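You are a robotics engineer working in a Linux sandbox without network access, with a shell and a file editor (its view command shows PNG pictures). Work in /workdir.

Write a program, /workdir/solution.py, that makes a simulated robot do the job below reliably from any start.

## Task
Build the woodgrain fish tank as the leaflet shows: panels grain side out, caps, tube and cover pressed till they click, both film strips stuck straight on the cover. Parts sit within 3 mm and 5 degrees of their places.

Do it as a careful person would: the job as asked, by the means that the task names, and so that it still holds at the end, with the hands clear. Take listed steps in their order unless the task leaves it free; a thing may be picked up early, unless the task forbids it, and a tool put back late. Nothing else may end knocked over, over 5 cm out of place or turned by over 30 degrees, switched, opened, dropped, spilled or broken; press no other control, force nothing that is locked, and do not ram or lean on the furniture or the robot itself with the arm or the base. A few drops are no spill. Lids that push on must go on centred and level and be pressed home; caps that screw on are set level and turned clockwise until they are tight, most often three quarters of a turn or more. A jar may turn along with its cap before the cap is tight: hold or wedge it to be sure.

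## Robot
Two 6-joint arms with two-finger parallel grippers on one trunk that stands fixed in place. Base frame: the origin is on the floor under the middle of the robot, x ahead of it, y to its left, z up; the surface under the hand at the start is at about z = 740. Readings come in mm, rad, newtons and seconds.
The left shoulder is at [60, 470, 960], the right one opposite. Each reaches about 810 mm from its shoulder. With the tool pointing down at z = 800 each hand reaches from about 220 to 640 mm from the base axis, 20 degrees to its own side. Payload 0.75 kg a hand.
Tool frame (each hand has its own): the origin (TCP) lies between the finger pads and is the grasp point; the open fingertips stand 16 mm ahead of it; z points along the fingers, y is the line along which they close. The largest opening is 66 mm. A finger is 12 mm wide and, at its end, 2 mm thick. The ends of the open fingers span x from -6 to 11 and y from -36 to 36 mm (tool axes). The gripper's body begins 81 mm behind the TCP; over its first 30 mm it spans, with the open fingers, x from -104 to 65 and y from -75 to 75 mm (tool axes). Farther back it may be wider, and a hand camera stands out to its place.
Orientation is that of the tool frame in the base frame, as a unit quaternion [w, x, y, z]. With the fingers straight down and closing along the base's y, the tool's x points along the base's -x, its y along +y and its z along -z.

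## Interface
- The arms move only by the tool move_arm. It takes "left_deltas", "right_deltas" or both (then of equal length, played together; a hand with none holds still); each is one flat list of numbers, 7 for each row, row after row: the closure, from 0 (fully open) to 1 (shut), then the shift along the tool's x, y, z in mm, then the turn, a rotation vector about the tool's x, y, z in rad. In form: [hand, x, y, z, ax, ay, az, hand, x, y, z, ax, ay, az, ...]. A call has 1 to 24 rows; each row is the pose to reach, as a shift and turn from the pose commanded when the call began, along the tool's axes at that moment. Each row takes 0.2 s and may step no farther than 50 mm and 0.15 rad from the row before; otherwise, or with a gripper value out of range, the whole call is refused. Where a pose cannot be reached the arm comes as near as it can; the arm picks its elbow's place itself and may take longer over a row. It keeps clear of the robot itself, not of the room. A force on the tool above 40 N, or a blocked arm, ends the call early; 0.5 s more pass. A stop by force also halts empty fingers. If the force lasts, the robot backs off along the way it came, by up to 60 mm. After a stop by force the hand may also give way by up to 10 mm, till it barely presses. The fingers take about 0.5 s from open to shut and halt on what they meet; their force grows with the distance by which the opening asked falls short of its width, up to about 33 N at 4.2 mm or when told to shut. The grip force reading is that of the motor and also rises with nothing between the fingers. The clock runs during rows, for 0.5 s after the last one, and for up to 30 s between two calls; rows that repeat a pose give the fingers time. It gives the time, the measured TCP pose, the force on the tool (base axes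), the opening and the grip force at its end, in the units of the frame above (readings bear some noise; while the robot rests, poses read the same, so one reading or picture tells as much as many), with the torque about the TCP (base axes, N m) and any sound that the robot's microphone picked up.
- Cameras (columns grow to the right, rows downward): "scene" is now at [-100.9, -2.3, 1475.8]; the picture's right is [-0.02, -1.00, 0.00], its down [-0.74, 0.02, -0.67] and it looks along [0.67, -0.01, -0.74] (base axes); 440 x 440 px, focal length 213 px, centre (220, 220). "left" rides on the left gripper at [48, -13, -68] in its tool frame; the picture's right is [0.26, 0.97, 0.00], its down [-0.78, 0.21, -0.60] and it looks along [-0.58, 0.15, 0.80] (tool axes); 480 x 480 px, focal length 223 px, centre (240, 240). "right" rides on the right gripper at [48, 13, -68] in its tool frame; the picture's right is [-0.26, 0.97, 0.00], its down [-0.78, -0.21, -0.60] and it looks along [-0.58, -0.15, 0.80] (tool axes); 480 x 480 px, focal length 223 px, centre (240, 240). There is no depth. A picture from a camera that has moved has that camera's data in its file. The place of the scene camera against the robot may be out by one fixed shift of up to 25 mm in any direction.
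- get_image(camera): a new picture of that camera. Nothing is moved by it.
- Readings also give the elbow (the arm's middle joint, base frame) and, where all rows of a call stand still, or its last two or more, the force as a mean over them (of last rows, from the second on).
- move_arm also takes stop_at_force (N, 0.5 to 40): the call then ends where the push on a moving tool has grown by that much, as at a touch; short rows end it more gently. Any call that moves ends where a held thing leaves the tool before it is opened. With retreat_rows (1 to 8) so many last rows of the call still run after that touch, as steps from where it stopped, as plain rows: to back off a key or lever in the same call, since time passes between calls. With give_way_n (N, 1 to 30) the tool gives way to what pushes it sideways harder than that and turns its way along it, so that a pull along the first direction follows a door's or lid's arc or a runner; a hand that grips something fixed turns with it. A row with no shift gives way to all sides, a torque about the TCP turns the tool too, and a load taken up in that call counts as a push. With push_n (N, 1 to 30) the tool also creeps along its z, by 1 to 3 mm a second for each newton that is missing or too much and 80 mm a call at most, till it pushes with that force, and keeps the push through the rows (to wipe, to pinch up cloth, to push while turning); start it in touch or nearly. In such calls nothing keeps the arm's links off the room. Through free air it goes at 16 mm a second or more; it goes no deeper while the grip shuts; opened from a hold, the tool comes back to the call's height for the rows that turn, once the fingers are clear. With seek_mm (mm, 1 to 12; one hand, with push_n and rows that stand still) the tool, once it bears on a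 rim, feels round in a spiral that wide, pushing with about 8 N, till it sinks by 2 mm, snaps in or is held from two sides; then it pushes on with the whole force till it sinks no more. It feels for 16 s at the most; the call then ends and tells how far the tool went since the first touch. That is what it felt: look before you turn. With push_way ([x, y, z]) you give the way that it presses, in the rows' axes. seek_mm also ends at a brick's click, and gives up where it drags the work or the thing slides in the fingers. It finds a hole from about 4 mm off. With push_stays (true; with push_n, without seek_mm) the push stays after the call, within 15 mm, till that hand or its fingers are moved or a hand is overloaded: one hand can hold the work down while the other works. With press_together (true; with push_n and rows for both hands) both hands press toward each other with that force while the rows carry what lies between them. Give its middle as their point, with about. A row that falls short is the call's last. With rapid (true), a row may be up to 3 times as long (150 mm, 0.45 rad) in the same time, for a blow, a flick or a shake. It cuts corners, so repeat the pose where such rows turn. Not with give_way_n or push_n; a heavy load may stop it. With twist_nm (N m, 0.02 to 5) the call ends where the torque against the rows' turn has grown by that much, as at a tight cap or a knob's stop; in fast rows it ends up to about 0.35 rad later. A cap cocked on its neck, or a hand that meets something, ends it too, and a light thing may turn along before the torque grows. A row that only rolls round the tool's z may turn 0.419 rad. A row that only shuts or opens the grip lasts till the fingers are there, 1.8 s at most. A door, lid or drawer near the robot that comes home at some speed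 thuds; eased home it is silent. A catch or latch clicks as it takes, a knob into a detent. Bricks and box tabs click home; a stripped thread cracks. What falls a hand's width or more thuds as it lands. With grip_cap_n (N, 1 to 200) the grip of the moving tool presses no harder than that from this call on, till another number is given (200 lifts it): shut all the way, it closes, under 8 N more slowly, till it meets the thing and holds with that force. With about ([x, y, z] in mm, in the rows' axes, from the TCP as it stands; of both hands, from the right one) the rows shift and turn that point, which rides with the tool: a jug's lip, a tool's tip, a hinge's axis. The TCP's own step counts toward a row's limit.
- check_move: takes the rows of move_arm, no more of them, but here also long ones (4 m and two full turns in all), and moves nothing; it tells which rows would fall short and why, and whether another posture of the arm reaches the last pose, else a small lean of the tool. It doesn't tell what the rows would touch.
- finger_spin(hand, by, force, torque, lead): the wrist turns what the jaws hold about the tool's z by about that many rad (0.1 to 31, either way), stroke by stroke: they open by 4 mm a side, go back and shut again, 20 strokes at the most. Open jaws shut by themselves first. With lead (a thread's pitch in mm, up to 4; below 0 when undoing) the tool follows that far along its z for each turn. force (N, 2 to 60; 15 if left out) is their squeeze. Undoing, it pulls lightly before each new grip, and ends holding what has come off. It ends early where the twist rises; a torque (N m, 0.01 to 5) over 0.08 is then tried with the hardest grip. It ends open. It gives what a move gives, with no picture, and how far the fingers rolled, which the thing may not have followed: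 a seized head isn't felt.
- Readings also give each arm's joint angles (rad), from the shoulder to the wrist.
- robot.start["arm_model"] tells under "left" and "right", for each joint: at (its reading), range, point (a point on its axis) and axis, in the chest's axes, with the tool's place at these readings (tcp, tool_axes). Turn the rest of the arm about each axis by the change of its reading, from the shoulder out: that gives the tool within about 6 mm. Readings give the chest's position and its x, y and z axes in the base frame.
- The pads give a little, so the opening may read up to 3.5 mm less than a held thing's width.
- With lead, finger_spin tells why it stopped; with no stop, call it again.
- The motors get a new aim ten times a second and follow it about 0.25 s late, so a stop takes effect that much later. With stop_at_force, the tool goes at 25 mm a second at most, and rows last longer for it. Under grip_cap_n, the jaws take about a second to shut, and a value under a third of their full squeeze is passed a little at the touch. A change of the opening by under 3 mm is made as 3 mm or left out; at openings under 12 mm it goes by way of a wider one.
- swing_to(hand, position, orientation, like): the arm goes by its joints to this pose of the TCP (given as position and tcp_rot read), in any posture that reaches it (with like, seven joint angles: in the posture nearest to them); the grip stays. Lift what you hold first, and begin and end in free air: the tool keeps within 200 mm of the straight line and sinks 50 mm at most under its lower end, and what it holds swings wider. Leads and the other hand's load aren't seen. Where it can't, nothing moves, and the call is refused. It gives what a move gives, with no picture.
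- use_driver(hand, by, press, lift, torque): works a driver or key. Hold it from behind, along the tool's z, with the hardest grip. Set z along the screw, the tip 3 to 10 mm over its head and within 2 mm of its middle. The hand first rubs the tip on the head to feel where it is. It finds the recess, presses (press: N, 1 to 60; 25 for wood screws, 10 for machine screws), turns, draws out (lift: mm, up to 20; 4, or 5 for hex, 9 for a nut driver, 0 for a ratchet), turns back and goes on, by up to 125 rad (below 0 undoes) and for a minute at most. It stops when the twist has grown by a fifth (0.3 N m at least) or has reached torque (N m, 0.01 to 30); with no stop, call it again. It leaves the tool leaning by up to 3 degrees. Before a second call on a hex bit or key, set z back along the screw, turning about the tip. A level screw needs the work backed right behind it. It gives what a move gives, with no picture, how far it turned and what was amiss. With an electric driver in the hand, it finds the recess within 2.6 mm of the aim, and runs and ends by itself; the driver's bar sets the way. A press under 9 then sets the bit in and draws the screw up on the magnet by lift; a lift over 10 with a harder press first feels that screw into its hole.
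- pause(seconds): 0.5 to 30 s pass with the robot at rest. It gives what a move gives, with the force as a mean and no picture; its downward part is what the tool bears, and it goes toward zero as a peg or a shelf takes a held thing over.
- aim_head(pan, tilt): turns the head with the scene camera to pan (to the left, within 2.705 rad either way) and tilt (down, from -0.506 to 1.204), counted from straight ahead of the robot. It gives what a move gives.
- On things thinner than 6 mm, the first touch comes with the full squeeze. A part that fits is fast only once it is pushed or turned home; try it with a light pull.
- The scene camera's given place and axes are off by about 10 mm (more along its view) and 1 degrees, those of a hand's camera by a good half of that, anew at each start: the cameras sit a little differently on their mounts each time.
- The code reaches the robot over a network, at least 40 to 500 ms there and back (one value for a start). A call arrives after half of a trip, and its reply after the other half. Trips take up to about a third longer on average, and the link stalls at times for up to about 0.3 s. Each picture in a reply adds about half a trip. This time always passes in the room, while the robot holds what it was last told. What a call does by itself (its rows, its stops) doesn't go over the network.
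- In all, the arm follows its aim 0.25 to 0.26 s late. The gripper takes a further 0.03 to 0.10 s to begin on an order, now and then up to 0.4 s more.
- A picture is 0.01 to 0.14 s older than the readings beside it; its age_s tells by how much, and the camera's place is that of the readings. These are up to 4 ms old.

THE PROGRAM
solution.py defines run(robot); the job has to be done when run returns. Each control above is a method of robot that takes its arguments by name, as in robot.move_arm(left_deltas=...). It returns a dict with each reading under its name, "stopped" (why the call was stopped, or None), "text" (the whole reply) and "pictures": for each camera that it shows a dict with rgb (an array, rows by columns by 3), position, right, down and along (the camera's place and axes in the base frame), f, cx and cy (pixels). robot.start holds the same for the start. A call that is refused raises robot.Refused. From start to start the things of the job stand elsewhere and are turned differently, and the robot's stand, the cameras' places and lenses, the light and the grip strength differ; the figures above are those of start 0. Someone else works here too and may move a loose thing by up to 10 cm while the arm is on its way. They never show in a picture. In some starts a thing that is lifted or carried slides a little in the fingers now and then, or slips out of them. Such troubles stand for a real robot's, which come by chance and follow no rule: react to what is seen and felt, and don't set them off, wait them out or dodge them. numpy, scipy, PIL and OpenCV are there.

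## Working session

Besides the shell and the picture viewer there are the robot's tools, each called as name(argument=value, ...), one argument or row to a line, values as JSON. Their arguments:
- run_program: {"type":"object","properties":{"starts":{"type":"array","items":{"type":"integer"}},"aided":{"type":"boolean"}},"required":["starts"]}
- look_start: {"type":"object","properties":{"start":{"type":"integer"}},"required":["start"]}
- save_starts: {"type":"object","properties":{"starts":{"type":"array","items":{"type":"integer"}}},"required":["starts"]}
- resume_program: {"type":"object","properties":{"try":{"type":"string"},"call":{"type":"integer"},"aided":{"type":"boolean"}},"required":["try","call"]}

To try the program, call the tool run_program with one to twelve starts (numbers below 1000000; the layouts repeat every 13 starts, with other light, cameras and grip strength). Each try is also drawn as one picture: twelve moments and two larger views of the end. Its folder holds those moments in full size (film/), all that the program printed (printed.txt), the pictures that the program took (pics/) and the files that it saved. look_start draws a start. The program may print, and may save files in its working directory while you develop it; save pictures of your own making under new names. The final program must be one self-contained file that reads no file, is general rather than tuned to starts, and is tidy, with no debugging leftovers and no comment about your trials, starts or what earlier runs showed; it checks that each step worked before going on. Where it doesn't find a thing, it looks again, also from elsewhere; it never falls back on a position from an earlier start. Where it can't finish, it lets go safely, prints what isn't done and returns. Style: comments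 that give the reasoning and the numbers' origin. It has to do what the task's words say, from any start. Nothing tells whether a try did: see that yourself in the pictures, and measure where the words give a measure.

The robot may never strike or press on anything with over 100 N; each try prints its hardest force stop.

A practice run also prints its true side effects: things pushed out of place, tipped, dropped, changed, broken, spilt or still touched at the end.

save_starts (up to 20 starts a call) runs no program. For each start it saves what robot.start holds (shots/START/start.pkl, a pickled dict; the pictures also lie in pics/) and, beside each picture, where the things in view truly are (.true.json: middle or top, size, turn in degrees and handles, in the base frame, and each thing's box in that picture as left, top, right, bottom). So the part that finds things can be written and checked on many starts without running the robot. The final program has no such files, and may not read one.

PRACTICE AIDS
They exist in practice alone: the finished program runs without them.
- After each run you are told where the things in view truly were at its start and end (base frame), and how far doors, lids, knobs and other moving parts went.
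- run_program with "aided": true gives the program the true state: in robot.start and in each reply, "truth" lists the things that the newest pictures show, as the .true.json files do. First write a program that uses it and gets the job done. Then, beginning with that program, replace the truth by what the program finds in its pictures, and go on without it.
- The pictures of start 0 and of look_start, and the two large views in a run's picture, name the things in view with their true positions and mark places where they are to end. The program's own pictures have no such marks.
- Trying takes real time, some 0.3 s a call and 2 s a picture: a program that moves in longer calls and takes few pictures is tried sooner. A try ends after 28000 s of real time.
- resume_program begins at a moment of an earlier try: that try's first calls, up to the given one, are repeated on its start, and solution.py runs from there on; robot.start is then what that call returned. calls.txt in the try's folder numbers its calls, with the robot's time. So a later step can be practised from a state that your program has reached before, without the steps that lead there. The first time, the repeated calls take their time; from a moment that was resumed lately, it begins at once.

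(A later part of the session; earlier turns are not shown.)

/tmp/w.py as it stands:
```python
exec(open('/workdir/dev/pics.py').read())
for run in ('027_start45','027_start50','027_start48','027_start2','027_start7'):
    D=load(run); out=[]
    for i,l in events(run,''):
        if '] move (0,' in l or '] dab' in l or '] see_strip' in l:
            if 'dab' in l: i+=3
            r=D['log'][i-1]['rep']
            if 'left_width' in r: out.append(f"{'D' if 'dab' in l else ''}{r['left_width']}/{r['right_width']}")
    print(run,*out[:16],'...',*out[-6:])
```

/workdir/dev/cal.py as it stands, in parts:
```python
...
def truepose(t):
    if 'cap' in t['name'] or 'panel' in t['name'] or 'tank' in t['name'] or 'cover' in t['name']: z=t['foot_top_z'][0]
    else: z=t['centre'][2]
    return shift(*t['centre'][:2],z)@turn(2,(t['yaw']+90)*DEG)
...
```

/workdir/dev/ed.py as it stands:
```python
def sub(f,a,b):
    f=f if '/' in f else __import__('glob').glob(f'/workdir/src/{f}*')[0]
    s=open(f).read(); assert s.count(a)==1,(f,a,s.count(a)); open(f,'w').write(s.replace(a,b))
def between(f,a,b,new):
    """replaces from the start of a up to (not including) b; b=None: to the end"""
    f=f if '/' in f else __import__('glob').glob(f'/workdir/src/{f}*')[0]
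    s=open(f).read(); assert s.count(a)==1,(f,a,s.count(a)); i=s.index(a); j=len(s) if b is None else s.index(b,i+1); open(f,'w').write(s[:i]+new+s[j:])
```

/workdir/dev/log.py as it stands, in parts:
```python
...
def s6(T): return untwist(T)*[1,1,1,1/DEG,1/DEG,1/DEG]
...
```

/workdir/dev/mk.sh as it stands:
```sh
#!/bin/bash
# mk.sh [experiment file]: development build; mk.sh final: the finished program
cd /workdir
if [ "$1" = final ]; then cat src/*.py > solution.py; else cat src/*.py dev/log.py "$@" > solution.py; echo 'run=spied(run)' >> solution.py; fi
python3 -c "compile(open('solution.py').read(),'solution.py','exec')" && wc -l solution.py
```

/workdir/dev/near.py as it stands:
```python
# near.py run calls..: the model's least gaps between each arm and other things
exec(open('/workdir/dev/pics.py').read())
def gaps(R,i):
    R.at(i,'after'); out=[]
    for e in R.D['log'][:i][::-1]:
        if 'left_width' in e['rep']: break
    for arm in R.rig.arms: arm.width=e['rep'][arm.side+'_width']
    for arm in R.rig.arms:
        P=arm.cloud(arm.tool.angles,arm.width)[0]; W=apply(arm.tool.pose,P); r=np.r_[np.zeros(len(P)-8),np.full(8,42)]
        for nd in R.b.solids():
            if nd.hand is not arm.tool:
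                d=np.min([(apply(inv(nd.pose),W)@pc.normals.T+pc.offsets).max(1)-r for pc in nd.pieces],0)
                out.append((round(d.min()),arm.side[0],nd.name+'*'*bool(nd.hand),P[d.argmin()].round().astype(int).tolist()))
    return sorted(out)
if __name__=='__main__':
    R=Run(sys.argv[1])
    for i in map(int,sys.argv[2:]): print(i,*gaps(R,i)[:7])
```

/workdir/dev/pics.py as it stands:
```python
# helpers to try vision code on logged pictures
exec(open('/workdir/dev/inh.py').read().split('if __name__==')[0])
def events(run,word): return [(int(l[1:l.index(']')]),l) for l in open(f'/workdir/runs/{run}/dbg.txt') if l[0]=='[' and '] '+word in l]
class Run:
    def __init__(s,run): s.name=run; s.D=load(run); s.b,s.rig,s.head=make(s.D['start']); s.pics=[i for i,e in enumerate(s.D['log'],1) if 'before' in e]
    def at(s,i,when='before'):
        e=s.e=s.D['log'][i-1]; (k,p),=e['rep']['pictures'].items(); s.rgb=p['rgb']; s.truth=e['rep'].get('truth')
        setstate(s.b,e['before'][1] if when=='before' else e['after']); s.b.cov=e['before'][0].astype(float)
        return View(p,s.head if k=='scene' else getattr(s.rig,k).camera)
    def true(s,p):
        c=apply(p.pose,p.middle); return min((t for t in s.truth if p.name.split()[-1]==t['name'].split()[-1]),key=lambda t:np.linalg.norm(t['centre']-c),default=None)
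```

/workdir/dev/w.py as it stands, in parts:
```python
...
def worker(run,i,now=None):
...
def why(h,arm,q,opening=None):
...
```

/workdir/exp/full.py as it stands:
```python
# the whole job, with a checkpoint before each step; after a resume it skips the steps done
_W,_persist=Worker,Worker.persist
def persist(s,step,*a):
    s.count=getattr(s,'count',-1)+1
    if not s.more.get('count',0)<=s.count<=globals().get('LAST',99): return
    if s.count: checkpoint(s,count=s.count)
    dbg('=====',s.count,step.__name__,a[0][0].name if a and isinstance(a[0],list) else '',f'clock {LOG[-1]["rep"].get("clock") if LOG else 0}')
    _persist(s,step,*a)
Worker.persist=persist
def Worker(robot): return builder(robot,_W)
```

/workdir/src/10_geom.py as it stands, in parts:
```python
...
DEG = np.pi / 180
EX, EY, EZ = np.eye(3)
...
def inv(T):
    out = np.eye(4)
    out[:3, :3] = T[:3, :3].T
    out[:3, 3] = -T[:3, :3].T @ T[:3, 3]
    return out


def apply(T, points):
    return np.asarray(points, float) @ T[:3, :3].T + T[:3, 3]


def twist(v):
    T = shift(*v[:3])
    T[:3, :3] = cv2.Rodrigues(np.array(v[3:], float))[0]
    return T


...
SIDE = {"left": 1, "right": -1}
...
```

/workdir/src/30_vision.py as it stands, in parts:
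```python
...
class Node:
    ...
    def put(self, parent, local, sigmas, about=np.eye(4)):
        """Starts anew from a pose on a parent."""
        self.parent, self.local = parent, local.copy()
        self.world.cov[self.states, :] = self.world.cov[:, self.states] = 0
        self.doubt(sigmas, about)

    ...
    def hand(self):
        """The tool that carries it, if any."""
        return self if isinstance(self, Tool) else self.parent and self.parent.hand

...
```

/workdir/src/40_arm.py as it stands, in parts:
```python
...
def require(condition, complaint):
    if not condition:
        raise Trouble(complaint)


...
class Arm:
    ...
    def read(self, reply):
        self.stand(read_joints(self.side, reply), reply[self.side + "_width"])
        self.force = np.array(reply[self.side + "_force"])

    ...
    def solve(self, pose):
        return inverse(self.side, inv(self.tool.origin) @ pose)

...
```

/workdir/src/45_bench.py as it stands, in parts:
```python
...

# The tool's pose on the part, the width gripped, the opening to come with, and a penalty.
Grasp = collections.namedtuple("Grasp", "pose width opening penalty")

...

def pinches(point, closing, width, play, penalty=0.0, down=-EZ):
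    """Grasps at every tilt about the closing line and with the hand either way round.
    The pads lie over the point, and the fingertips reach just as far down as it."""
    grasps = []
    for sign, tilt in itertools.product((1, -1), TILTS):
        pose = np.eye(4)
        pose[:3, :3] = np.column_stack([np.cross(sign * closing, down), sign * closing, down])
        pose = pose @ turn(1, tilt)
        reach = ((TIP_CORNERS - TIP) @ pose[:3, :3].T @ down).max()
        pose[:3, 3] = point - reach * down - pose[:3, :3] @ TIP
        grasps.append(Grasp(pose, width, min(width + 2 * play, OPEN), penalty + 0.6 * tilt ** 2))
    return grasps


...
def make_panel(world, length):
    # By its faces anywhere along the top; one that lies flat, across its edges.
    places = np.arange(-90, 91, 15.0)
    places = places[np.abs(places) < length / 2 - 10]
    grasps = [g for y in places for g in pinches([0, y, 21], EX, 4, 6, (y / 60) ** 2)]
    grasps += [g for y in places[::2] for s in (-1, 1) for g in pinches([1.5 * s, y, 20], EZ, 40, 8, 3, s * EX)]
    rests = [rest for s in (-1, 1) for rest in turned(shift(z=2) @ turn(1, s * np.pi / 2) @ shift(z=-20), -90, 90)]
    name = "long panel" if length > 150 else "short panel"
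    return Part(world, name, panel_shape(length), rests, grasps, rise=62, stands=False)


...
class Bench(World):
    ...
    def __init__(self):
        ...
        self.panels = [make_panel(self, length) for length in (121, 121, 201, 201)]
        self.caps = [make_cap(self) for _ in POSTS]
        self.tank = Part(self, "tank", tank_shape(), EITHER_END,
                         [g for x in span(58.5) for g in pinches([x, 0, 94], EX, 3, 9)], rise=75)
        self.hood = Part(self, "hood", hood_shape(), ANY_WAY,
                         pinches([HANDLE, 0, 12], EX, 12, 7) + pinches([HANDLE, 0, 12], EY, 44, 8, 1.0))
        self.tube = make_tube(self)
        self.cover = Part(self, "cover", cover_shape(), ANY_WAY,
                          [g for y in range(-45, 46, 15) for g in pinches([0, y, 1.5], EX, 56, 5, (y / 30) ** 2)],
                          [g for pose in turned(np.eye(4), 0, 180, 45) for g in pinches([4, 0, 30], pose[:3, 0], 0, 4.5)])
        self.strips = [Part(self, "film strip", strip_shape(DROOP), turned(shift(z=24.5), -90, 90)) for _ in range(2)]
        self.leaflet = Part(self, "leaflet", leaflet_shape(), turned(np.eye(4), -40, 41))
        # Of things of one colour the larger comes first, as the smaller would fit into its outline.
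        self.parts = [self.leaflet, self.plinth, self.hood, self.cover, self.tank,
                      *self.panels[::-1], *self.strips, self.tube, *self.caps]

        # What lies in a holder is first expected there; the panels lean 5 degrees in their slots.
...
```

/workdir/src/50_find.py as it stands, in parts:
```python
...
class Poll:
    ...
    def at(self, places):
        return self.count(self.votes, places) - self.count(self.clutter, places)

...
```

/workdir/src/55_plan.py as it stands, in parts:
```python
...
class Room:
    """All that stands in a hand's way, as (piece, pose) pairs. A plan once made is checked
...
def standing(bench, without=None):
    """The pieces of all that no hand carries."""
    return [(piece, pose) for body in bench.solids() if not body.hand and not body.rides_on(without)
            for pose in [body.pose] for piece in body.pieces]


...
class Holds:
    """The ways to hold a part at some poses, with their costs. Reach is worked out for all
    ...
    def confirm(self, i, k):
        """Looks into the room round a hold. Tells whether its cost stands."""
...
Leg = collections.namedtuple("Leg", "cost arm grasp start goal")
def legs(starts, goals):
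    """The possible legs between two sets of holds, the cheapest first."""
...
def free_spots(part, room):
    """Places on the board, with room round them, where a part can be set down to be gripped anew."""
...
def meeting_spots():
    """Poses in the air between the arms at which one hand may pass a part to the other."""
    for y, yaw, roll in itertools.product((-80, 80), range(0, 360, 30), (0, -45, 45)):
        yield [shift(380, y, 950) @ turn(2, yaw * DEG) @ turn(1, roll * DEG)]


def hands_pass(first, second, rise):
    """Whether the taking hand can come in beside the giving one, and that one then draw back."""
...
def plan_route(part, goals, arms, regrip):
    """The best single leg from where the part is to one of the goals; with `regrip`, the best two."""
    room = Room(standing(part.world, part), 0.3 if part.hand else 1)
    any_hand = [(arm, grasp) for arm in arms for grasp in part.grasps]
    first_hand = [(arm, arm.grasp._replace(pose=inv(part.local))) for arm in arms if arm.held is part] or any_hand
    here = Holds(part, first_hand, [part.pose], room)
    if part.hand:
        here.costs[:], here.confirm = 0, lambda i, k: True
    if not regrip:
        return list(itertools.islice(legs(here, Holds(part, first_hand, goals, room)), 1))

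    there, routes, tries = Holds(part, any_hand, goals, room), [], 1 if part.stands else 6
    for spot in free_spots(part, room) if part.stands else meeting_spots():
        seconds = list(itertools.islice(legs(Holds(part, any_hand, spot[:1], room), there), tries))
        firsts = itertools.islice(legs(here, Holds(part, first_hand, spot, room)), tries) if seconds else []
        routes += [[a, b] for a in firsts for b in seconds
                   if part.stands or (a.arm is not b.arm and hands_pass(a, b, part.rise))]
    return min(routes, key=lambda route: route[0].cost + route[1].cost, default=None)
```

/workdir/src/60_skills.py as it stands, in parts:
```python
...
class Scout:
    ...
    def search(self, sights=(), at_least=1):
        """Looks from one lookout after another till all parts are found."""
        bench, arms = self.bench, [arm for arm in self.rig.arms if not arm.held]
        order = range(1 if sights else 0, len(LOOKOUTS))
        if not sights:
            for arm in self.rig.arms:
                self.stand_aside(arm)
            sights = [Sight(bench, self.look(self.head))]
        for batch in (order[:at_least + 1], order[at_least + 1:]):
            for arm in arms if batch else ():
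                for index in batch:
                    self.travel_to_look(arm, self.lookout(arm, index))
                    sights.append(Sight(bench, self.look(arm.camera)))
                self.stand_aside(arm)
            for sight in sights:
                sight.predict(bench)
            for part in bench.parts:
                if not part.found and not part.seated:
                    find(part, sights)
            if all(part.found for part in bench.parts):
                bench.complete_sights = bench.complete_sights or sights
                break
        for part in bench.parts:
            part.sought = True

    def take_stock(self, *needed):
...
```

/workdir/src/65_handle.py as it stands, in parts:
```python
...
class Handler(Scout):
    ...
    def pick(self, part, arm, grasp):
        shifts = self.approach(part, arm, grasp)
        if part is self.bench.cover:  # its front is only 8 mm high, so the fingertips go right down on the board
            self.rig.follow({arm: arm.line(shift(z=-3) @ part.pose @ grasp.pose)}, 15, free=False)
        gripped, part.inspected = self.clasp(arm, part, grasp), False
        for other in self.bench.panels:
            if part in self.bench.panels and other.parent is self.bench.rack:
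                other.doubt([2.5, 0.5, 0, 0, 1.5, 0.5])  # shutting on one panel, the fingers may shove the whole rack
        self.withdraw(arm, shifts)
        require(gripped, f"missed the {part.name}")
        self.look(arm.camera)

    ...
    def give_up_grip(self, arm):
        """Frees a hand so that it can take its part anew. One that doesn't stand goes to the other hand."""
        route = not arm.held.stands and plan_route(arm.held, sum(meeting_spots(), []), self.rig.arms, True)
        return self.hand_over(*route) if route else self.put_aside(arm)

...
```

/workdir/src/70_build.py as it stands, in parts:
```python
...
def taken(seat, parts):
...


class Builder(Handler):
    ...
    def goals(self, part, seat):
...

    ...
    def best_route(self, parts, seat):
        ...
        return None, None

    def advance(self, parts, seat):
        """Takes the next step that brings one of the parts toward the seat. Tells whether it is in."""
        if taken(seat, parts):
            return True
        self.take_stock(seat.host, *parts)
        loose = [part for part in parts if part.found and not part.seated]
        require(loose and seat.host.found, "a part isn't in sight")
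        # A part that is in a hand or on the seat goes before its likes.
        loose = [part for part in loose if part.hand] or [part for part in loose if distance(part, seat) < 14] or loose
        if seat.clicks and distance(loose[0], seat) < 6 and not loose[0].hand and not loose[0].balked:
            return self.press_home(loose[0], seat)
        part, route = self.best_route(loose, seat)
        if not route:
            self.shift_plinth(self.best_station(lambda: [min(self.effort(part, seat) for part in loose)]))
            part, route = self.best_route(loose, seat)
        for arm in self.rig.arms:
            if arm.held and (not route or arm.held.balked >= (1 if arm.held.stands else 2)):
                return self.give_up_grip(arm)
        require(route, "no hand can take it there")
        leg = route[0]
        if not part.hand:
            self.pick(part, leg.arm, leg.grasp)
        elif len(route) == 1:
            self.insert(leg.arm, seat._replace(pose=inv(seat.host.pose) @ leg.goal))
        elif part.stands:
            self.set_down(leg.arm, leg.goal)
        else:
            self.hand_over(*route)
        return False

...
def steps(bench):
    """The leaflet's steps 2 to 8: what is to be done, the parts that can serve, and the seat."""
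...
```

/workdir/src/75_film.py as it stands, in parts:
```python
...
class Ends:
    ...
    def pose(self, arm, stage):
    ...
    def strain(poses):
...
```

```bash
cd /workdir && cat > /tmp/e2.py <<'EOF'
exec(open('/workdir/dev/ed.py').read())
sub('60','''            if all(part.found for part in bench.parts):
                bench.complete_sights = bench.complete_sights or sights
                break
''','''            if all(part.found for part in bench.parts):
                bench.complete_sights = bench.complete_sights or sights
                break
        else:
            bench.complete_sights = []  # what was taken for clutter in them may have been the part on the move
''')
sub('45','''# The tool's pose on the part, the width gripped, the opening to come with, and a penalty.
Grasp = collections.namedtuple("Grasp", "pose width opening penalty")''','''# The tool's pose on the part, the width gripped, the opening to come with, a penalty, and
# whether there is so little to hold on to that the fingertips have to go right down on the board.
Grasp = collections.namedtuple("Grasp", "pose width opening penalty low", defaults=[False])''')
sub('45','def pinches(point, closing, width, play, penalty=0.0, down=-EZ):','def pinches(point, closing, width, play, penalty=0.0, down=-EZ, low=False):')
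sub('45','penalty + 0.6 * tilt ** 2))','penalty + 0.6 * tilt ** 2, low))')
sub('45','''    grasps += [g for y in places[::2] for s in (-1, 1) for g in pinches([1.5 * s, y, 20], EZ, 40, 8, 3, s * EX)]''',
'''    grasps += [g for y in places for s in (-1, 1) for g in pinches([0, y, 20], EZ, 40, 5, 3, s * EX, low=True)]''')
sub('45','pinches([0, y, 1.5], EX, 56, 5, (y / 30) ** 2)]','pinches([0, y, 1.5], EX, 56, 5, (y / 30) ** 2, low=True)]')
sub('65','''        if part is self.bench.cover:  # its front is only 8 mm high, so the fingertips go right down on the board
''','''        if grasp.low:
''')
EOF
python /tmp/e2.py; dev/mk.sh exp/full.py; cat dev/inh.py | head -20; for s in 123 140 143; do echo $s; grep -n "search\|\] find\|DROP\|TROUBLE\|plan_route" runs/040_start$s/dbg.txt | cut -c1-150 | sed -n '/DROP/,$p' | head -12; done; sed -n 1,110p src/40_arm.py
```

```text
2692 solution.py
# inh.py run a b: the held part's pose in the hand (part axes, against the first), its sigma, and the error of its middle on the plinth
exec(open('/workdir/dev/ov.py').read().split('if __name__')[0])
def err(b,p,truth):
    tp=[t for t in truth if 'plinth' in t['name']]; c=apply(p.pose,p.middle); ts=[t for t in truth if p.name.split()[-1]==t['name'].split()[-1]]
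    if not tp or not ts: return None
    t=min(ts,key=lambda t:np.linalg.norm(t['centre']-c)); TP=truepose(tp[0])
    if TP[0,0]<0: TP=TP@turn(2,np.pi)
    return apply(inv(b.plinth.pose),c)-apply(inv(TP),t['centre'])
if __name__=='__main__':
  D=load(sys.argv[1]); b,rig,head=make(D['start']); L=None
  for i in range(int(sys.argv[2]),int(sys.argv[3])+1):
    e=D['log'][i-1]
    if 'after' in e:
        setstate(b,e['before'][1]); p=[p for p in b.parts if p.hand][0]; L=p.local if L is None else L
        setstate(b,e['after']); print(i,e['kw']['camera'][0],s6(inv(L)@p.local),'sig',np.sqrt(np.diag(e['before'][0])[p.states][:3]),'err',err(b,p,e['rep']['truth']))
123
119:[159] DROP short panel [446.6 221.2 929.4]
120:[159] TROUBLE stopped on the way
121:[162] search
127:[175] find short panel True [-49. 204.   1.  66. -66.  71.] 6s
129:[175] TROUBLE no hand can take it there
131:[175] TROUBLE no hand can take it there
133:[175] TROUBLE no hand can take it there
135:[175] TROUBLE no hand can take it there
137:[175] TROUBLE no hand can take it there
139:[175] TROUBLE no hand can take it there
140:[175] TROUBLE no hand can take it there
140
96:[137] DROP short panel [421.3 127.9 925.3]
97:[137] TROUBLE stopped on the way
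98:[140] search
104:[152] find short panel True [-27. 116.   2. -61. -74. -61.] 2s
105:[152] plan_route short panel  
106:[152] plan_route short panel left 0.5 at [  0. -24.  31.] dir [ 0.   0.7 -0.7] to [380.  80. 950.] + right 1.1 at [ 0. 29. 37.] dir [ 0.  -0.4 -0.
111:[161] plan_route short panel  
112:[161] plan_route short panel left 0.3 at [ -0. -25.  30.] dir [ 0.   0.7 -0.7] to [380.  80. 950.] + right 1.1 at [ 0. 29. 37.] dir [ 0.  -0.4 -0.
116:[173] plan_route short panel right 0.2 at [ 0. 29. 37.] dir [ 0.  -0.4 -0.9] to [475. -67. 758.] 
133:[191] TROUBLE no hand can take it there
135:[193] TROUBLE no hand can take it there
137:[193] TROUBLE no hand can take it there
143
62:[78] DROP long panel [435.4  85.  896.7]
63:[78] TROUBLE stopped on the way
64:[81] search
70:[93] find long panel True [  9. 161.   6.  -5. -42.  -3.] 19s
71:[93] plan_route long panel left 1.7 at [  0. -19.  36.] dir [ 0.  -0.1 -1. ] to [401. -11. 758.] 
75:[102] TROUBLE missed the long panel
76:[103] plan_route long panel left 2.9 at [ 0. -4. 36.] dir [ 0.  -0.1 -1. ] to [401. -11. 759.] 
79:[106] TROUBLE the long panel has been moved
80:[108] search
86:[119] find long panel True [ 23. 164.  10.  -4. -77.  -3.] 4s
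87:[119] plan_route long panel  
88:[119] plan_route long panel right 4.2 at [ 15. -92.  20.] dir [-0.7  0.7  0. ] to [380.  80. 950.] + left 0.3 at [ 0.  7. 34.] dir [ 0.  -0.4 -0.9]
# ----------------------------------------------------------------------------
# Moving the arms. Paths are lists of true joint angles; the errors of the
# readings and the joints' friction are added on the way to the command.
# ----------------------------------------------------------------------------

class Trouble(Exception):
    """A step went wrong in a way that a new look and a new plan may mend."""


def require(condition, complaint):
    if not condition:
        raise Trouble(complaint)


class Friction:
    """A joint stops short of its command by a bias (its load) plus half its dead band,
    signed by the way it came. A filter per joint learns both as the arm moves."""

    # Command less reading, in rad, for a stretched arm; the shoulder's shrinks with its load.
    TYPICAL = np.array([[0, 2.5], [-25, 21], [-5, 4], [0, 2], [-2.5, 2], [0, 2]]) * 1e-3
    SCATTER = 0.0025

    def __init__(self):
        self.state = self.TYPICAL.copy()
        self.drift = np.array([np.diag([0.002, 0.08 * half]) ** 2 for half in self.TYPICAL[:, 1]])
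        self.cov = 9 * self.drift

    @staticmethod
    def load(q):
        lever = UPPER_ARM[2] * np.sin(q[1]) + UPPER_ARM[0] * np.cos(q[1]) + FOREARM * np.sin(q[1] + q[2])
        return np.array([1, 0.25 + lever / 700, 1, 1, 1, 1])

    def lag(self, q, way=0):
        return (self.state[:, 0] + way * self.state[:, 1]) * self.load(q)

    def learn(self, q, lag, way, travel):
        self.cov += self.drift * min(travel + 0.03, 1.0)
        for j in np.flatnonzero(way):
            h = np.array([1, way[j]]) * self.load(q)[j]
            gain = self.cov[j] @ h / (h @ self.cov[j] @ h + self.SCATTER ** 2)
            self.state[j] += gain * (lag[j] - h @ self.state[j])
            self.cov[j] -= np.outer(gain, h @ self.cov[j])


OPEN, ROW_TIME = 66.0, 0.2
# The joints' ranges less a margin, cut short where the elbow or the wrist would come straight.
LIMITS = np.array([[-1.0, 2.0], [-1.0, 1.2], [0.45, 2.7], [-2.9, 2.9], [0.25, 2.12], [-2.97, 2.97]])
STIFFNESS = np.array([100, 350, 350, 60, 115, 30])  # N m / rad: read torque against command less reading
PARK = np.array([-0.35, -0.3, 1.9, 0, 1.54, 0])  # high up at the side, out of the scene camera's way


@functools.lru_cache(None)
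def hand_points(side, opening):
    """Points all over a hand, and the room that each needs: none at the fingertips, 6 mm at the palm."""
    # Behind its pad a finger looks set back, but it bumps into things as if it were flat.
    fingers = [skin(finger_shape(sign)[:2], 4) * [1, depth, 1] + [0, sign * opening / 2, 0] for sign in (1, -1) for depth in (0, 1)]
    roots = [skin(finger_shape(sign)[2:], 10) + [0, sign * opening / 2, 0] for sign in (1, -1)]
    points = np.vstack([*fingers, *roots, skin(palm_shape(side), 13)])
    points = points[np.unique(points // 2, axis=0, return_index=True)[1]]
    return points, np.minimum(0.08 * (14 - points[:, 2]), 6)


class Arm:
    def __init__(self, world, side):
        self.side, self.tool, self.friction = side, Tool(world, side), Friction()
        # The mount as the task gives it: 15 degrees round the tool, leaning in by 36.7 degrees.
        mount = turn(2, -15 * DEG * SIDE[side]) @ shift(49.2, 0, -68) @ turn(1, -36.7 * DEG) @ turn(2, 90 * DEG)
        self.camera = Node(world, side, self.tool, mount)
        self.camera.doubt([4, 4, 5, 0.5, 0.5, 0.5])
        self.fingers = [Fixture(world, "finger", self.tool, pieces=finger_shape(sign)) for sign in (1, -1)]
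        self.limbs = [*self.fingers, Fixture(world, "palm", self.tool, pieces=palm_shape(side)),
                      Fixture(world, "forearm", self.tool, pieces=forearm_shape())]
        self.aim, self.opening, self.width, self.force = None, OPEN, OPEN, np.zeros(3)
        self.held = self.grasp = None
        self.adrift = True  # the commanded pose, from which rows count, isn't known exactly

    def limb_frames(self, angles, opening):
        forearm = shift(z=-HAND) @ turn(2, SIDE[self.side] * angles[5]) @ turn(1, -angles[4])
        return [shift(y=opening / 2), shift(y=-opening / 2), np.eye(4), forearm]

    def stand(self, joints, width):
        self.tool.moved_to(joints)
        self.width = width
        for limb, frame in zip(self.limbs, self.limb_frames(joints, width)):
            limb.local = frame

    def read(self, reply):
        self.stand(read_joints(self.side, reply), reply[self.side + "_width"])
        self.force = np.array(reply[self.side + "_force"])

    def feels(self, grasp):
        """Whether the shut fingers stand at the grasp's width; the pads give by up to 3.5 mm."""
        return max(grasp.width - 4.5, 0.3) < self.width < grasp.width + 2.5

    def pieces(self, angles, opening):
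        pose = self.pose_at(angles)
        return [(piece, pose @ frame) for limb, frame in zip(self.limbs, self.limb_frames(angles, opening))
                for piece in limb.pieces]

    def cloud(self, angles, opening):
        """The hand and forearm as points with margins, in the tool's frame."""
        points, margins = hand_points(self.side, round(opening))
        bone = apply(self.limb_frames(angles, opening)[3], np.outer(np.linspace(0, -FOREARM, 8), EZ))
        return np.vstack([points, bone]), np.r_[margins, np.full(len(bone), 50)]

    def strain(self, angles):
        """Grows as a joint nears its limit, and is infinite beyond."""
        readings = angles - self.tool.local[:6]
        room = np.minimum(readings - LIMITS[:, 0], LIMITS[:, 1] - readings)
        return np.where((room > 0).all(-1), 2 * np.exp(-room / 0.12).sum(-1), np.inf)
```

```bash
cd /workdir && cat > /tmp/t1.py <<'EOF'
exec(open('/workdir/dev/w.py').read())
for run,i in (('040_start140',191),('040_start123',175),('040_start143',121)):
    h=worker(run,i); b=h.bench
    if run[-3:]=='123':
        p=next(p for p in b.panels if not p.found); p.found=True; p.parent=b.board; p.local=twist(np.array([-49,204,1,66,-66,71])*[1,1,1,DEG,DEG,DEG])
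    p=next(p for p in b.panels if p.parent is b.board)
    room=Room(standing(b,p)); hands=[(a,g) for a in h.rig.arms for g in p.grasps]
    H=Holds(p,hands,[p.pose],room); ok=[]
    for k in np.flatnonzero(np.isfinite(H.strains[0])):
        H.confirm(0,k)
        if np.isfinite(H.costs[0,k]): ok.append(k)
    print(run,p.name,apply(p.local,p.middle).round(),'reach',np.isfinite(H.strains[0]).sum(),'room',len(ok))
    if not ok:
        ks=[k for k in np.argsort(H.strains[0]) if np.isfinite(H.strains[0,k]) and hands[k][1].width==40][:6]
        for k in ks:
            a,g=hands[k]; print('  ',a.side,g.pose[:3,3].round(),g.pose[:3,2],[w for w in why(h,a,a.solve(p.pose@g.pose),g.opening+2) if w[1]!=p.name][:2])
    else:
        name,parts,seat=next(s for s in steps(b) if p in s[1] and not taken(s[2],s[1])); t=time.time()
        q,r=h.best_route([p],seat); print('  ',[(l.arm.side,round(l.cost,1),l.grasp.pose[:3,3].round(),l.grasp.pose[:3,2]) for l in r or []],f'{time.time()-t:.0f}s')
EOF
python /tmp/t1.py; python dev/ov.py 040_start140 2 480 150- 147- 
```

```text
040_start140 short panel [-30. 135.   2.] reach 359 room 3
   [] 3s
040_start123 short panel [-49. 184.   3.] reach 205 room 85
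   [] 3s
040_start143 long panel [  4. 165.  16.] reach 638 room 4
   [('left', np.float64(7.2), array([ 16., -43.,  20.]), array([-1. ,  0.3,  0. ])), ('right', np.float64(1.0), array([ 0., 24., 34.]), array([ 0. ,  0.1, -1. ]))] 5sTraceback (most recent call last):
  File "/workdir/dev/ov.py", line 12, in <module>
    plain=a.endswith('-'); i,*z=a.rstrip('-').split(':'); e=D['log'][int(i)-1]; (k,p),=e['rep']['pictures'].items()
                                                                                ^^^^^^
ValueError: not enough values to unpack (expected 1, got 0)
```

```bash
cd /workdir && cat > /tmp/t2.py <<'EOF'
exec(open('/workdir/dev/w.py').read())
h=worker('040_start140',191); b=h.bench
p=next(p for p in b.panels if p.parent is b.board)
name,parts,seat=next(s for s in steps(b) if p in s[1] and not taken(s[2],s[1])); print(name, s6(p.local), s6(b.plinth.local))
room=Room(standing(b,p)); hands=[(a,g) for a in h.rig.arms for g in p.grasps]
here=Holds(p,hands,[p.pose],room); there=Holds(p,hands,h.goals(p,seat),room)
f=lambda l:(l.arm.side[0],round(float(l.cost),1),l.grasp.pose[:3,3].round().tolist(),l.grasp.pose[:3,2].round(1).tolist())
print([f(l) for l in legs(here,here)])
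L=[l for l in legs(there,there)]; print(len(L),{s:sum(l.arm.side==s for l in L) for s in SIDE}); print(*[f(l) for l in L[:5]],sep='\n')
ks=[k for k in np.argsort(here.strains[0]) if np.isfinite(here.strains[0,k]) and hands[k][1].width==40][:8]
for k in ks:
    a,g=hands[k]; print('  ',a.side,g.pose[:3,3].round(),g.pose[:3,2],[w for w in why(h,a,a.solve(p.pose@g.pose),g.opening+2) if w[1]!=p.name][:2])
print([i for i in h.R.pics if 138<i<153])
EOF
python /tmp/t2.py
```

```text
the left panel [-26.7 115.6   1.5 -60.7 -73.4 -61.8] [ 31.7 -10.5  -0.3  -0.    0.1  -0.6]
[('l', 6.1, [14.0, -50.0, 20.0], [-1.0, 0.0, 0.0]), ('l', 6.2, [16.0, 47.0, 20.0], [-1.0, 0.3, 0.0]), ('l', 6.2, [13.0, -37.0, 20.0], [-1.0, 0.3, 0.0])]
37 {'left': 37, 'right': 0}
('l', 0.3, [0.0, -14.0, 37.0], [0.0, 0.4, -0.9])
('l', 0.3, [0.0, -22.0, 34.0], [0.0, 0.4, -0.9])
('l', 0.4, [0.0, -36.0, 34.0], [0.0, 0.1, -1.0])
('l', 0.4, [0.0, -28.0, 37.0], [0.0, 0.3, -1.0])
('l', 0.4, [0.0, -37.0, 34.0], [0.0, 0.3, -1.0])
   left [ 14. -25.  20.] [-1.  0.  0.] [(-8.8, 'plinth', [-15, -35, -28]), (-3.6, 'long panel', [-15, -43, -28])]
   left [ 14. -40.  20.] [-1.  0.  0.] [(-0.3, 'film strip', [8, -37, -9]), (0.1, 'tank', [-104, 32, -106])]
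   left [ 13. -39.  20.] [-1.  -0.1  0. ] [(-4.6, 'plinth', [-17, -43, -34]), (-4.3, 'tank', [-104, 42, -100])]
   left [ 14. -10.  20.] [-1.  0.  0.] [(-7.5, 'plinth', [0, -36, -8]), (-5.9, 'tank', [-87, 23, -100])]
   left [14.  5. 20.] [-1.  0.  0.] [(-8.1, 'plinth', [15, -36, -15]), (-7.1, 'tank', [-78, 23, -100])]
   left [ 13. -24.  20.] [-1.  -0.1  0. ] [(-8.4, 'plinth', [-11, -36, -17]), (-6.5, 'tank', [-85, 42, -113])]
   left [ 14. -35.  20.] [-1.  0.  0.] [(-5.2, 'plinth', [24, 37, -39]), (-3.4, 'long panel', [19, 48, -33])]
   left [ 14. -50.  20.] [-1.  0.  0.] [(0.2, 'film strip', [-8, 35, -7]), (1.3, 'board', [0, 26, 14])]
[141, 144, 146, 149, 151]
```

```bash
cd /workdir && cat > /tmp/e3.py <<'EOF'
exec(open('/workdir/dev/ed.py').read())
sub('70','''        require(route, "no hand can take it there")
        leg = route[0]''','''        if not route:  # a panel that lies flat may have to change hands twice
            part, route = loose[0], plan_pass(loose[0], self.rig.arms)
        require(route, "no hand can take it there")
        leg = route[0]''')
sub('65','route = not arm.held.stands and plan_route(arm.held, sum(meeting_spots(), []), self.rig.arms, True)','route = plan_pass(arm.held, self.rig.arms)')
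s=open('/workdir/src/55_plan.py').read()
assert s.endswith('default=None)\n\n\n'),repr(s[-30:])
open('/workdir/src/55_plan.py','w').write(s+'''def plan_pass(part, arms):
    """The two legs by which a part that can't be set down gets a new grip from the other hand."""
    return None if part.stands else plan_route(part, sum(meeting_spots(), []), arms, True)


''')
EOF
python /tmp/e3.py; dev/mk.sh exp/full.py; cat >> /tmp/t2.py <<'EOF'
t=time.time(); r=plan_pass(p,h.rig.arms); print('pass',r and [f(l) for l in r],time.time()-t)
if r:
    a=r[1].arm; p.put(a.tool,inv(r[1].grasp.pose),[1]*6); a.held,a.grasp=p,r[1].grasp
    q,r=h.best_route([p],seat); print(r and [f(l) for l in r])
EOF
python /tmp/t2.py | tail -2; python dev/ov.py 040_start140 2 480 144- 146
```

```text
2699 solution.py
pass [('l', 4.6, [14.0, -50.0, 20.0], [-1.0, 0.0, 0.0]), ('r', 0.1, [0.0, 13.0, 37.0], [0.0, -0.3, -1.0])] 2.5744755268096924
None
```

View /workdir/v/a.png

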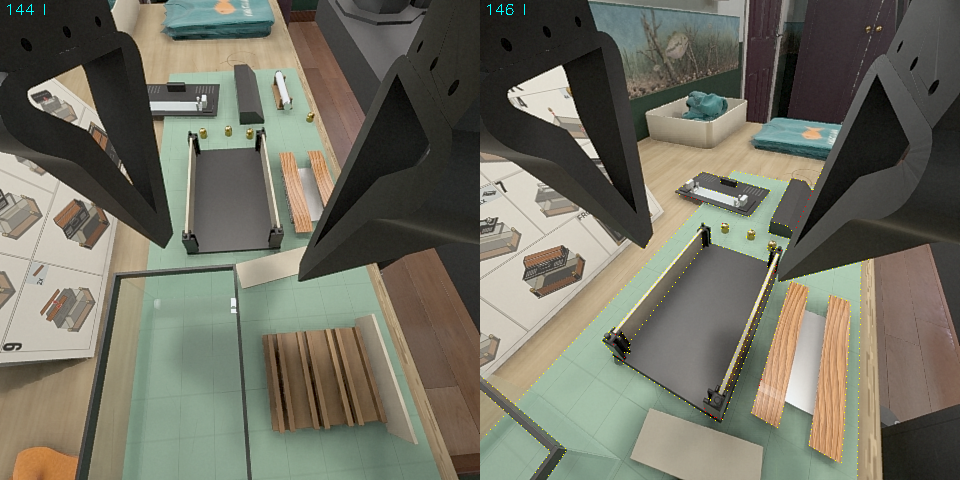

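```bash
cd /workdir && cat > /tmp/e4.py <<'EOF'
exec(open('/workdir/dev/ed.py').read())
sub('55','[], 1 if part.stands else 6','[], 1 if part.stands else 24 if part.hand else 6')
EOF
python /tmp/e4.py; dev/mk.sh exp/full.py; cat >> /tmp/t2.py <<'EOF'
t=time.time(); r=plan_pass(p,h.rig.arms); print('pass2',r and [f(l) for l in r],time.time()-t)
EOF
python /tmp/t2.py | tail -3
```

```text
2699 solution.py
pass [('l', 4.6, [14.0, -50.0, 20.0], [-1.0, 0.0, 0.0]), ('r', 0.1, [0.0, 13.0, 37.0], [0.0, -0.3, -1.0])] 2.6623594760894775
None
pass2 None 4.761518716812134
```

```bash
cd /workdir && cat >> /tmp/t2.py <<'EOF'
arms=h.rig.arms; room=Room(standing(b,p),0.3)
L=[(arms[0],g) for g in p.grasps if g.width==4]; print(arms[0].side,len(L))
there=Holds(p,L,h.goals(p,seat),room)
for g0 in [a.grasp]+[g for g in p.grasps if g.width==4 and abs(g.pose[1,3])>20 and g.pose[0,1]==a.grasp.pose[0,1] and abs(g.pose[1,2])<0.5 and g.pose[1,3]>0][::3]:
  out=[];t=time.time()
  for spot in meeting_spots():
    f0=Leg(0,a,g0,p.pose,spot[0])
    if not np.isfinite(a.strain(a.solve(spot[0]@g0.pose))): continue
    for k,s in enumerate(legs(Holds(p,L,spot,room),there)):
        if hands_pass(f0,s,p.rise): out.append((k,f(s))); break
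  print(f(f0),len(out),sorted(out)[:1],round(time.time()-t))
EOF
python /tmp/t2.py | tail -12
```

```text
[141, 144, 146, 149, 151]
pass [('l', 4.6, [14.0, -50.0, 20.0], [-1.0, 0.0, 0.0]), ('r', 0.1, [0.0, 13.0, 37.0], [0.0, -0.3, -1.0])] 2.5406582355499268
None
pass2 None 4.548906564712524
left 220
('r', 0.0, [0.0, 13.0, 37.0], [0.0, -0.3, -1.0]) 0 [] 2
('r', 0.0, [0.0, 30.0, 38.0], [0.0, -0.5, -0.9]) 9 [(6, ('l', 2.1, [0.0, -24.0, 32.0], [0.0, 0.6, -0.8]))] 1
('r', 0.0, [0.0, 26.0, 36.0], [0.0, -0.1, -1.0]) 0 [] 1
('r', 0.0, [0.0, 23.0, 34.0], [0.0, 0.3, -1.0]) 0 [] 1
('r', 0.0, [0.0, 45.0, 38.0], [0.0, -0.5, -0.9]) 12 [(0, ('l', 0.6, [0.0, -9.0, 32.0], [0.0, 0.6, -0.8]))] 1
('r', 0.0, [0.0, 41.0, 36.0], [0.0, -0.1, -1.0]) 0 [] 1
('r', 0.0, [0.0, 38.0, 34.0], [0.0, 0.3, -1.0]) 0 [] 1
```

```bash
cd /workdir && cat > /tmp/e5.py <<'EOF'
exec(open('/workdir/dev/ed.py').read())
between('55','def plan_route(',None,'''def plan_route(part, goals, arms, regrip, last_grasps=None):
    """The best single leg from where the part is to one of the goals; with `regrip`, the best two."""
    room = Room(standing(part.world, part), 0.3 if part.hand else 1)
    first_hand = ([(arm, arm.grasp._replace(pose=inv(part.local))) for arm in arms if arm.held is part]
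                  or list(itertools.product(arms, part.grasps)))
    here = Holds(part, first_hand, [part.pose], room)
    if part.hand:
        here.costs[:], here.confirm = 0, lambda i, k: True
    if not regrip:
        return list(itertools.islice(legs(here, Holds(part, first_hand, goals, room)), 1))

    last_hand = list(itertools.product(arms, last_grasps or part.grasps))
    there, routes, tries = Holds(part, last_hand, goals, room), [], 1 if part.stands else 24 if part.hand else 6
    for spot in free_spots(part, room) if part.stands else meeting_spots():
        seconds = list(itertools.islice(legs(Holds(part, last_hand, spot[:1], room), there), tries))
        firsts = itertools.islice(legs(here, Holds(part, first_hand, spot, room)), tries) if seconds else []
        routes += [[a, b] for a in firsts for b in seconds
                   if part.stands or (a.arm is not b.arm and hands_pass(a, b, part.rise))]
    return min(routes, key=lambda route: route[0].cost + route[1].cost, default=None)


def plan_pass(part, arms):
    """The two legs by which a part that can't be set down gets to the other hand. That one
    keeps its palm well out over an end, so that there is room to pass the part back."""
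    outward = [grasp for grasp in part.grasps if abs(apply(grasp.pose, -100 * EZ)[1]) > 78]
    return None if part.stands else plan_route(part, sum(meeting_spots(), []), arms, True, outward)


''')
EOF
python /tmp/e5.py; dev/mk.sh exp/full.py; sed -i '/^arms=h.rig.arms; room/,$d' /tmp/t2.py; python /tmp/t2.py | tail -3; python dev/ov.py 040_start142 3 440 477:tube:70 479:tube:70 484:tube:70 2>&1 | tail -1; sed -n '/^\[44[0-9]\]/,/^\[56[0-9]\]/p' runs/040_start142/dbg.txt | cut -c1-170 | grep -v "push\|look" | head -50
```

```text
2702 solution.py
pass [('l', 4.6, [14.0, -50.0, 20.0], [-1.0, 0.0, 0.0]), ('r', 0.3, [0.0, 24.0, 32.0], [0.0, -0.6, -0.8])] 2.5638234615325928
[('r', 0.2, [0.0, 24.0, 32.0], [0.0, -0.6, -0.8]), ('l', 2.1, [0.0, -30.0, 38.0], [0.0, 0.5, -0.9])]
pass2 [('r', 0.2, [0.0, 24.0, 32.0], [0.0, -0.6, -0.8]), ('l', 0.4, [0.0, -30.0, 38.0], [0.0, 0.5, -0.9])] 4.4856743812561035
ValueError: not enough values to unpack (expected 1, got 0)
[440] clasp True width 14.3 off [-0.8  0.   0.6  0.  -0.1  0. ] 
[442] plan_route tube right 1.0 at [-2.  7.  8.] dir [ 0.2  0.6 -0.8] to [560. -11. 893.] 
[442] insert right
[444] DROP tube [543.5 -87.6 936.5]
[444] TROUBLE stopped on the way
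[447] search
[459] find tube True [  67. -262.    8.   -3.    8.   53.] 3s
[459] plan_route tube right 3.8 at [-3. -0. 12.] dir [ 0.2  0.5 -0.8] to [560. -11. 894.] 
[459] pick tube right
[464] clasp True width 14.3 off [-0.4  0.   0.9  0.  -0.   0. ] 
[466] plan_route tube right 1.7 at [-3. -1. 12.] dir [ 0.2  0.5 -0.8] to [560. -11. 894.] 
[466] insert right
[477] height 13.3 at [-0.2  2.2 11.2  1.7  0.2 -0. ] +-2.3 
[486] height 14.3 at [-0.7  0.7  9.   4.5  0.2  0.2] +-2.6 
[489] TROUBLE the tube has turned in the fingers
[490] plan_route tube  
[490] plan_route tube  4s
[490] best_station [ 31.5 -15.5   0.4] -> [ 31.5 -15.5   0.4] 
[490] shift_plinth [ 31.5 -15.5   0.4] 
[490] plan_route tube  
[490] plan_route tube  4s
[490] plan_route tube  4s
[490] put_aside right
[490] plan_route tube right 0.3 at [-3.  1. 12.] dir [ 0.2  0.3 -0.9] to [ 374. -158.  759.] 
[490] set_down right
[500] plan_route tube right 1.1 at [ -3. -16.  12.] dir [ 0.2  0.6 -0.8] to [559. -11. 894.] 
[500] pick tube right
[507] clasp True width 14.3 off [0.2 0.  0.1 0.  0.1 0. ] 
[509] plan_route tube right 0.6 at [ -5. -16.  14.] dir [ 0.2  0.6 -0.8] to [559. -11. 894.] 
[509] insert right
[519] height 17.8 at [-1.4  1.  12.4  4.6  0.1  1.2] +-2.2 
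[525] height 18.0 at [-0.   1.6 12.3  4.7  0.1  0.9] +-2.4 
[531] height 17.5 at [-0.1  0.4 11.7  4.9 -0.2  1. ] +-2.6 
[531] TROUBLE the tube won't go home
[532] plan_route tube  
[532] plan_route tube  3s
[532] best_station [ 31.5 -14.9   0.3] -> [ 31.5 -14.9   0.3] 
[532] shift_plinth [ 31.5 -14.9   0.3] 
[532] plan_route tube  
[532] plan_route tube  3s
[532] plan_route tube  3s
[532] put_aside right
[532] plan_route tube right 0.5 at [ -4. -14.  13.] dir [ 0.2  0.3 -0.9] to [ 374. -158.  759.] 
[532] set_down right
[542] plan_route tube right 1.8 at [ -3. -31.  12.] dir [ 0.2  0.6 -0.8] to [559. -11. 894.] 
[542] pick tube right
[548] clasp True width 14.3 off [-0.1  0.   0.7 -0.   0.   0. ] 
[550] plan_route tube right 2.4 at [ -3. -32.  12.] dir [ 0.2  0.6 -0.8] to [559. -11. 894.] 
[550] insert right
```

```bash
cd /workdir && sed -n '/^\[466\]/,/^\[489\]/p' runs/040_start142/dbg.txt | cut -c1-150; python - <<'EOF'
exec(open('/workdir/dev/w.py').read())
R=Run('040_start142')
for i in R.pics:
    if 464<i<535:
        R.at(i,'after'); b=R.b; t=[t for t in R.truth if 'tube' in t['name']]; hd=[t for t in R.truth if 'hood' in t['name']]
        if t and hd:
            H=truepose(hd[0]); 
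            print(i,R.e['kw']['camera'][0],'est',apply(inv(b.hood.pose),b.tube.pose[:3,3])-[0,0,b.hood.middle[2]],'true',apply(inv(H),np.array(t[0]['centre'],float)),t[0]['tilt'],t[0].get('turn'))
EOF
cat dev/ov.py | head -30
```

```text
[466]   look r 0.94/336 tube* 0.83/109
[466] plan_route tube right 1.7 at [-3. -1. 12.] dir [ 0.2  0.5 -0.8] to [560. -11. 894.] 
[466] insert right
[469]   look r 0.92/116 tube* 0.85/54
[471]   look l 0.94/402 finger* 0.67/21 tube* 0.67/24
[473]   look r 0.95/112 tube* 0.93/56
[474]   look l 0.92/410 tube* 0.63/27
[477]   look l 0.91/371 finger* 0.65/17 tube* 1.00/15
[477] height 13.3 at [-0.2  2.2 11.2  1.7  0.2 -0. ] +-2.3 
[479] push 3 tip [559.4 -10.3 906. ] force [ 0.  -0.4  2.6] 
[480] push 8 tip [559.4 -10.6 904.8] force [ 4.5  2.6 10.8] 
[481] push 12 tip [559.2 -10.7 904.8] force [ 7.   7.5 15.4] 
[482] push 16 tip [558.5 -11.1 904.7] force [ 2.9  2.7 14.7] 
[483] push 20 tip [558.2 -11.4 904.6] force [ 0.2  0.5 15.3] 
[484] push 24 tip [557.9 -11.7 904.6] force [-0.2 -1.8 16.7] 
[485] push 28 tip [558.  -11.9 904.7] force [ 0.9  1.3 23.4] 
[486]   look l 0.92/367 finger* 0.50/16 tube* 1.00/14
[486] height 14.3 at [-0.7  0.7  9.   4.5  0.2  0.2] +-2.6 
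[488]   look r 0.96/164 tube* 0.95/57
[489]   look l 0.97/368 tube* 1.00/12
466 r est [  36.2 -249.2  -85.8] true [  30. -244.  -71.] 156 None
469 r est [35.5 -0.  40.1] true [35.  8. 55.] 149 None
471 l est [35.6  0.4 42. ] true [35.  8. 58.] 149 None
473 r est [35.1 -3.3 37.1] true [35.  4. 52.] 148 None
474 l est [35.2 -3.3 37.1] true [35.  4. 53.] 148 None
477 l est [34.8  2.2 15.7] true [34.  9. 33.] 146 None
486 l est [34.3  0.7 13.5] true [34.2  9.4 30. ] 145 None
488 r est [29.8 -8.1 16.5] true [29.  -0.5 33. ] 146 None
489 l est [29.8 -7.9 16.5] true [29.  -0.5 33. ] 146 None
493 r est [-144.3 -138.9  -77.8] true [-138.4 -135.6  -61. ] 146 None
500 r est [-151.4 -141.8 -130.1] true [-143.5 -139.5 -115. ] 135 None
503 r est [-150.9 -142.4 -130.2] true [-143.5 -139.5 -115. ] 135 None
509 r est [-149.8 -142.7  -86. ] true [-142.4 -138.5  -69. ] 137 None
512 r est [31.2  3.8 49.8] true [29.2 13.5 66. ] 137 None
514 l est [31.6  3.2 48.9] true [30.2 13.5 66. ] 137 None
516 r est [34.8 -3.5 31.8] true [33.1  6.4 49. ] 137 None
517 l est [34.6 -3.4 32.1] true [33.1  6.4 49. ] 137 None
519 l est [33.6  1.  16.9] true [32.2 10.4 34. ] 139 None
521 r est [35.4 -3.1 30.3] true [33.1  5.4 47. ] 139 None
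522 l est [35.2 -3.  30.4] true [33.1  5.4 47. ] 139 None
525 l est [35.   1.6 16.8] true [33.2 10.4 34. ] 141 None
527 r est [35.  -2.4 35.2] true [33.1  6.4 52. ] 141 None
528 l est [34.9 -2.6 35.7] true [33.1  6.4 52. ] 141 None
531 l est [34.9  0.4 16.2] true [33.2  8.4 33. ] 141 None
# ov.py run cols size call[:name[:half]][-] ...   pictures with the fitted edges ('-' at the end: without)
exec(open('/workdir/dev/replay.py').read())
def setstate(b,snap):
    N=[n for n in b.nodes if len(snap)==len(b.nodes) or n is not b.platform]
    for n,(par,loc,q,found) in zip(N,snap):
        n.parent=None if par is None else N[par]; n.local=loc; n.found=found
        if q is not None: n.joints=q; n.weights=n.basis(q)
if __name__=="__main__":
  os.system("rm -f /workdir/v/a.png")
  D=load(sys.argv[1]); b,rig,head=make(D['start']); ims=[]; size=int(sys.argv[3])
  for a in sys.argv[4:]:
    plain=a.endswith('-'); i,*z=a.rstrip('-').split(':'); e=D['log'][int(i)-1]; (k,p),=e['rep']['pictures'].items()
    v=View(p,head if k=='scene' else getattr(rig,k).camera); setstate(b,e['after'] if 'after' in e else next(l['after'] for l in D['log'][int(i)::-1] if 'after' in l))
    B=[f for a_ in rig.arms for f in a_.fingers]+b.bodies(); crop=None; w=v.size
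    if z:
        w=2*int(z[-1])
        if len(z)==3: u=[int(z[0]),int(z[1])]
        else:
            X=getattr(rig,z[0]).tool.pose[:3,3] if z[0] in SIDE else [apply(q.pose,q.middle) for q in b.parts if (q.hand if z[0]=='held' else z[0] in q.name)][0]
            u=v.pixels(apply(inv(v.camera.pose),X)); u=u if k=='scene' else v.size-1-u
        crop=(*u,w)
    ims.append(overlay(b,v,p['rgb'],[] if plain else B,size/w,crop,flip=k!='scene',text=f'{i} {k[0]}')[:size,:size])
  sheet(ims,int(sys.argv[2]))
```

```bash
cd /workdir && python dev/ov.py 040_start142 3 440 466:tube:200 503:tube:200 477:tube:70 486:tube:70- 512:tube:200 438:tube:200; python - <<'EOF'
exec(open('/workdir/dev/w.py').read())
R=Run('040_start142')
for i in R.pics:
    if 425<i<466:
        R.at(i,'after'); b=R.b; t=[t for t in R.truth if 'tube' in t['name']]; hd=[t for t in R.truth if 'hood' in t['name']]
        if t and hd:
            H=truepose(hd[0]); 
            print(i,R.e['kw']['camera'][0],'est',apply(inv(b.hood.pose),b.tube.pose[:3,3]),'true',apply(inv(H),np.array(t[0]['centre'],float)),t[0])
EOF
```

```text
426 l est [-140.1 -286.  -105.6] true [-140. -287. -104.] {'name': 'lamp tube', 'centre': [385.0, -300.0, 768.0], 'size': [136.0, 16.0, 16.0], 'yaw': -90.0, 'tilt': 0, 'foot_top_z': [760.0, 776.0]}
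430 l est [-140.7 -286.1 -104.8] true [-140. -287. -104.] {'name': 'lamp tube', 'centre': [385.0, -300.0, 768.0], 'size': [136.0, 16.0, 16.0], 'yaw': -90.0, 'tilt': 0, 'foot_top_z': [760.0, 776.0]}
435 r est [-140.7 -286.  -104.8] true [-140. -287. -104.] {'name': 'lamp tube', 'centre': [385.0, -300.0, 768.0], 'size': [136.0, 16.0, 16.0], 'yaw': -90.0, 'tilt': 0, 'foot_top_z': [760.0, 776.0]}
442 r est [-139.1 -286.2  -59. ] true [-138. -287.  -58.] {'name': 'lamp tube', 'centre': [387.0, -300.0, 814.0], 'size': [136.0, 16.0, 16.0], 'yaw': -90.0, 'tilt': 1, 'foot_top_z': [806.0, 822.0]}
448 s est [ 18.  -76.4  63.1] true [  29. -244. -115.] {'name': 'lamp tube', 'centre': [554.0, -257.0, 757.0], 'size': [136.0, 16.0, 16.0], 'yaw': 143.0, 'tilt': 163, 'foot_top_z': [747.0, 767.0]}
450 l est [ 18.  -76.3  63. ] true [  29. -244. -115.] {'name': 'lamp tube', 'centre': [554.0, -257.0, 757.0], 'size': [136.0, 16.0, 16.0], 'yaw': 143.0, 'tilt': 163, 'foot_top_z': [747.0, 767.0]}
452 l est [ 18.1 -76.2  62.9] true [  29. -244. -115.] {'name': 'lamp tube', 'centre': [554.0, -257.0, 757.0], 'size': [136.0, 16.0, 16.0], 'yaw': 143.0, 'tilt': 163, 'foot_top_z': [747.0, 767.0]}
456 r est [ 18.1 -76.5  62.7] true [  29. -244. -115.] {'name': 'lamp tube', 'centre': [554.0, -257.0, 757.0], 'size': [136.0, 16.0, 16.0], 'yaw': 143.0, 'tilt': 163, 'foot_top_z': [747.0, 767.0]}
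458 r est [ 18.2 -76.7  62.7] true [  29. -244. -115.] {'name': 'lamp tube', 'centre': [554.0, -257.0, 757.0], 'size': [136.0, 16.0, 16.0], 'yaw': 143.0, 'tilt': 163, 'foot_top_z': [747.0, 767.0]}
461 r est [  35.6 -249.3 -114.2] true [  29. -244. -115.] {'name': 'lamp tube', 'centre': [554.0, -257.0, 757.0], 'size': [136.0, 16.0, 16.0], 'yaw': 143.0, 'tilt': 163, 'foot_top_z': [747.0, 767.0]}Traceback (most recent call last):
  File "/workdir/dev/ov.py", line 12, in <module>
    plain=a.endswith('-'); i,*z=a.rstrip('-').split(':'); e=D['log'][int(i)-1]; (k,p),=e['rep']['pictures'].items()
                                                                                ^^^^^^
ValueError: not enough values to unpack (expected 1, got 0)
```

```bash
cd /workdir && python dev/ov.py 040_start142 3 440 461:tube:200 503:tube:200 477:tube:70 486:tube:70- 435:tube:200 458:tube:200- && echo ok
```

```text
ok
```

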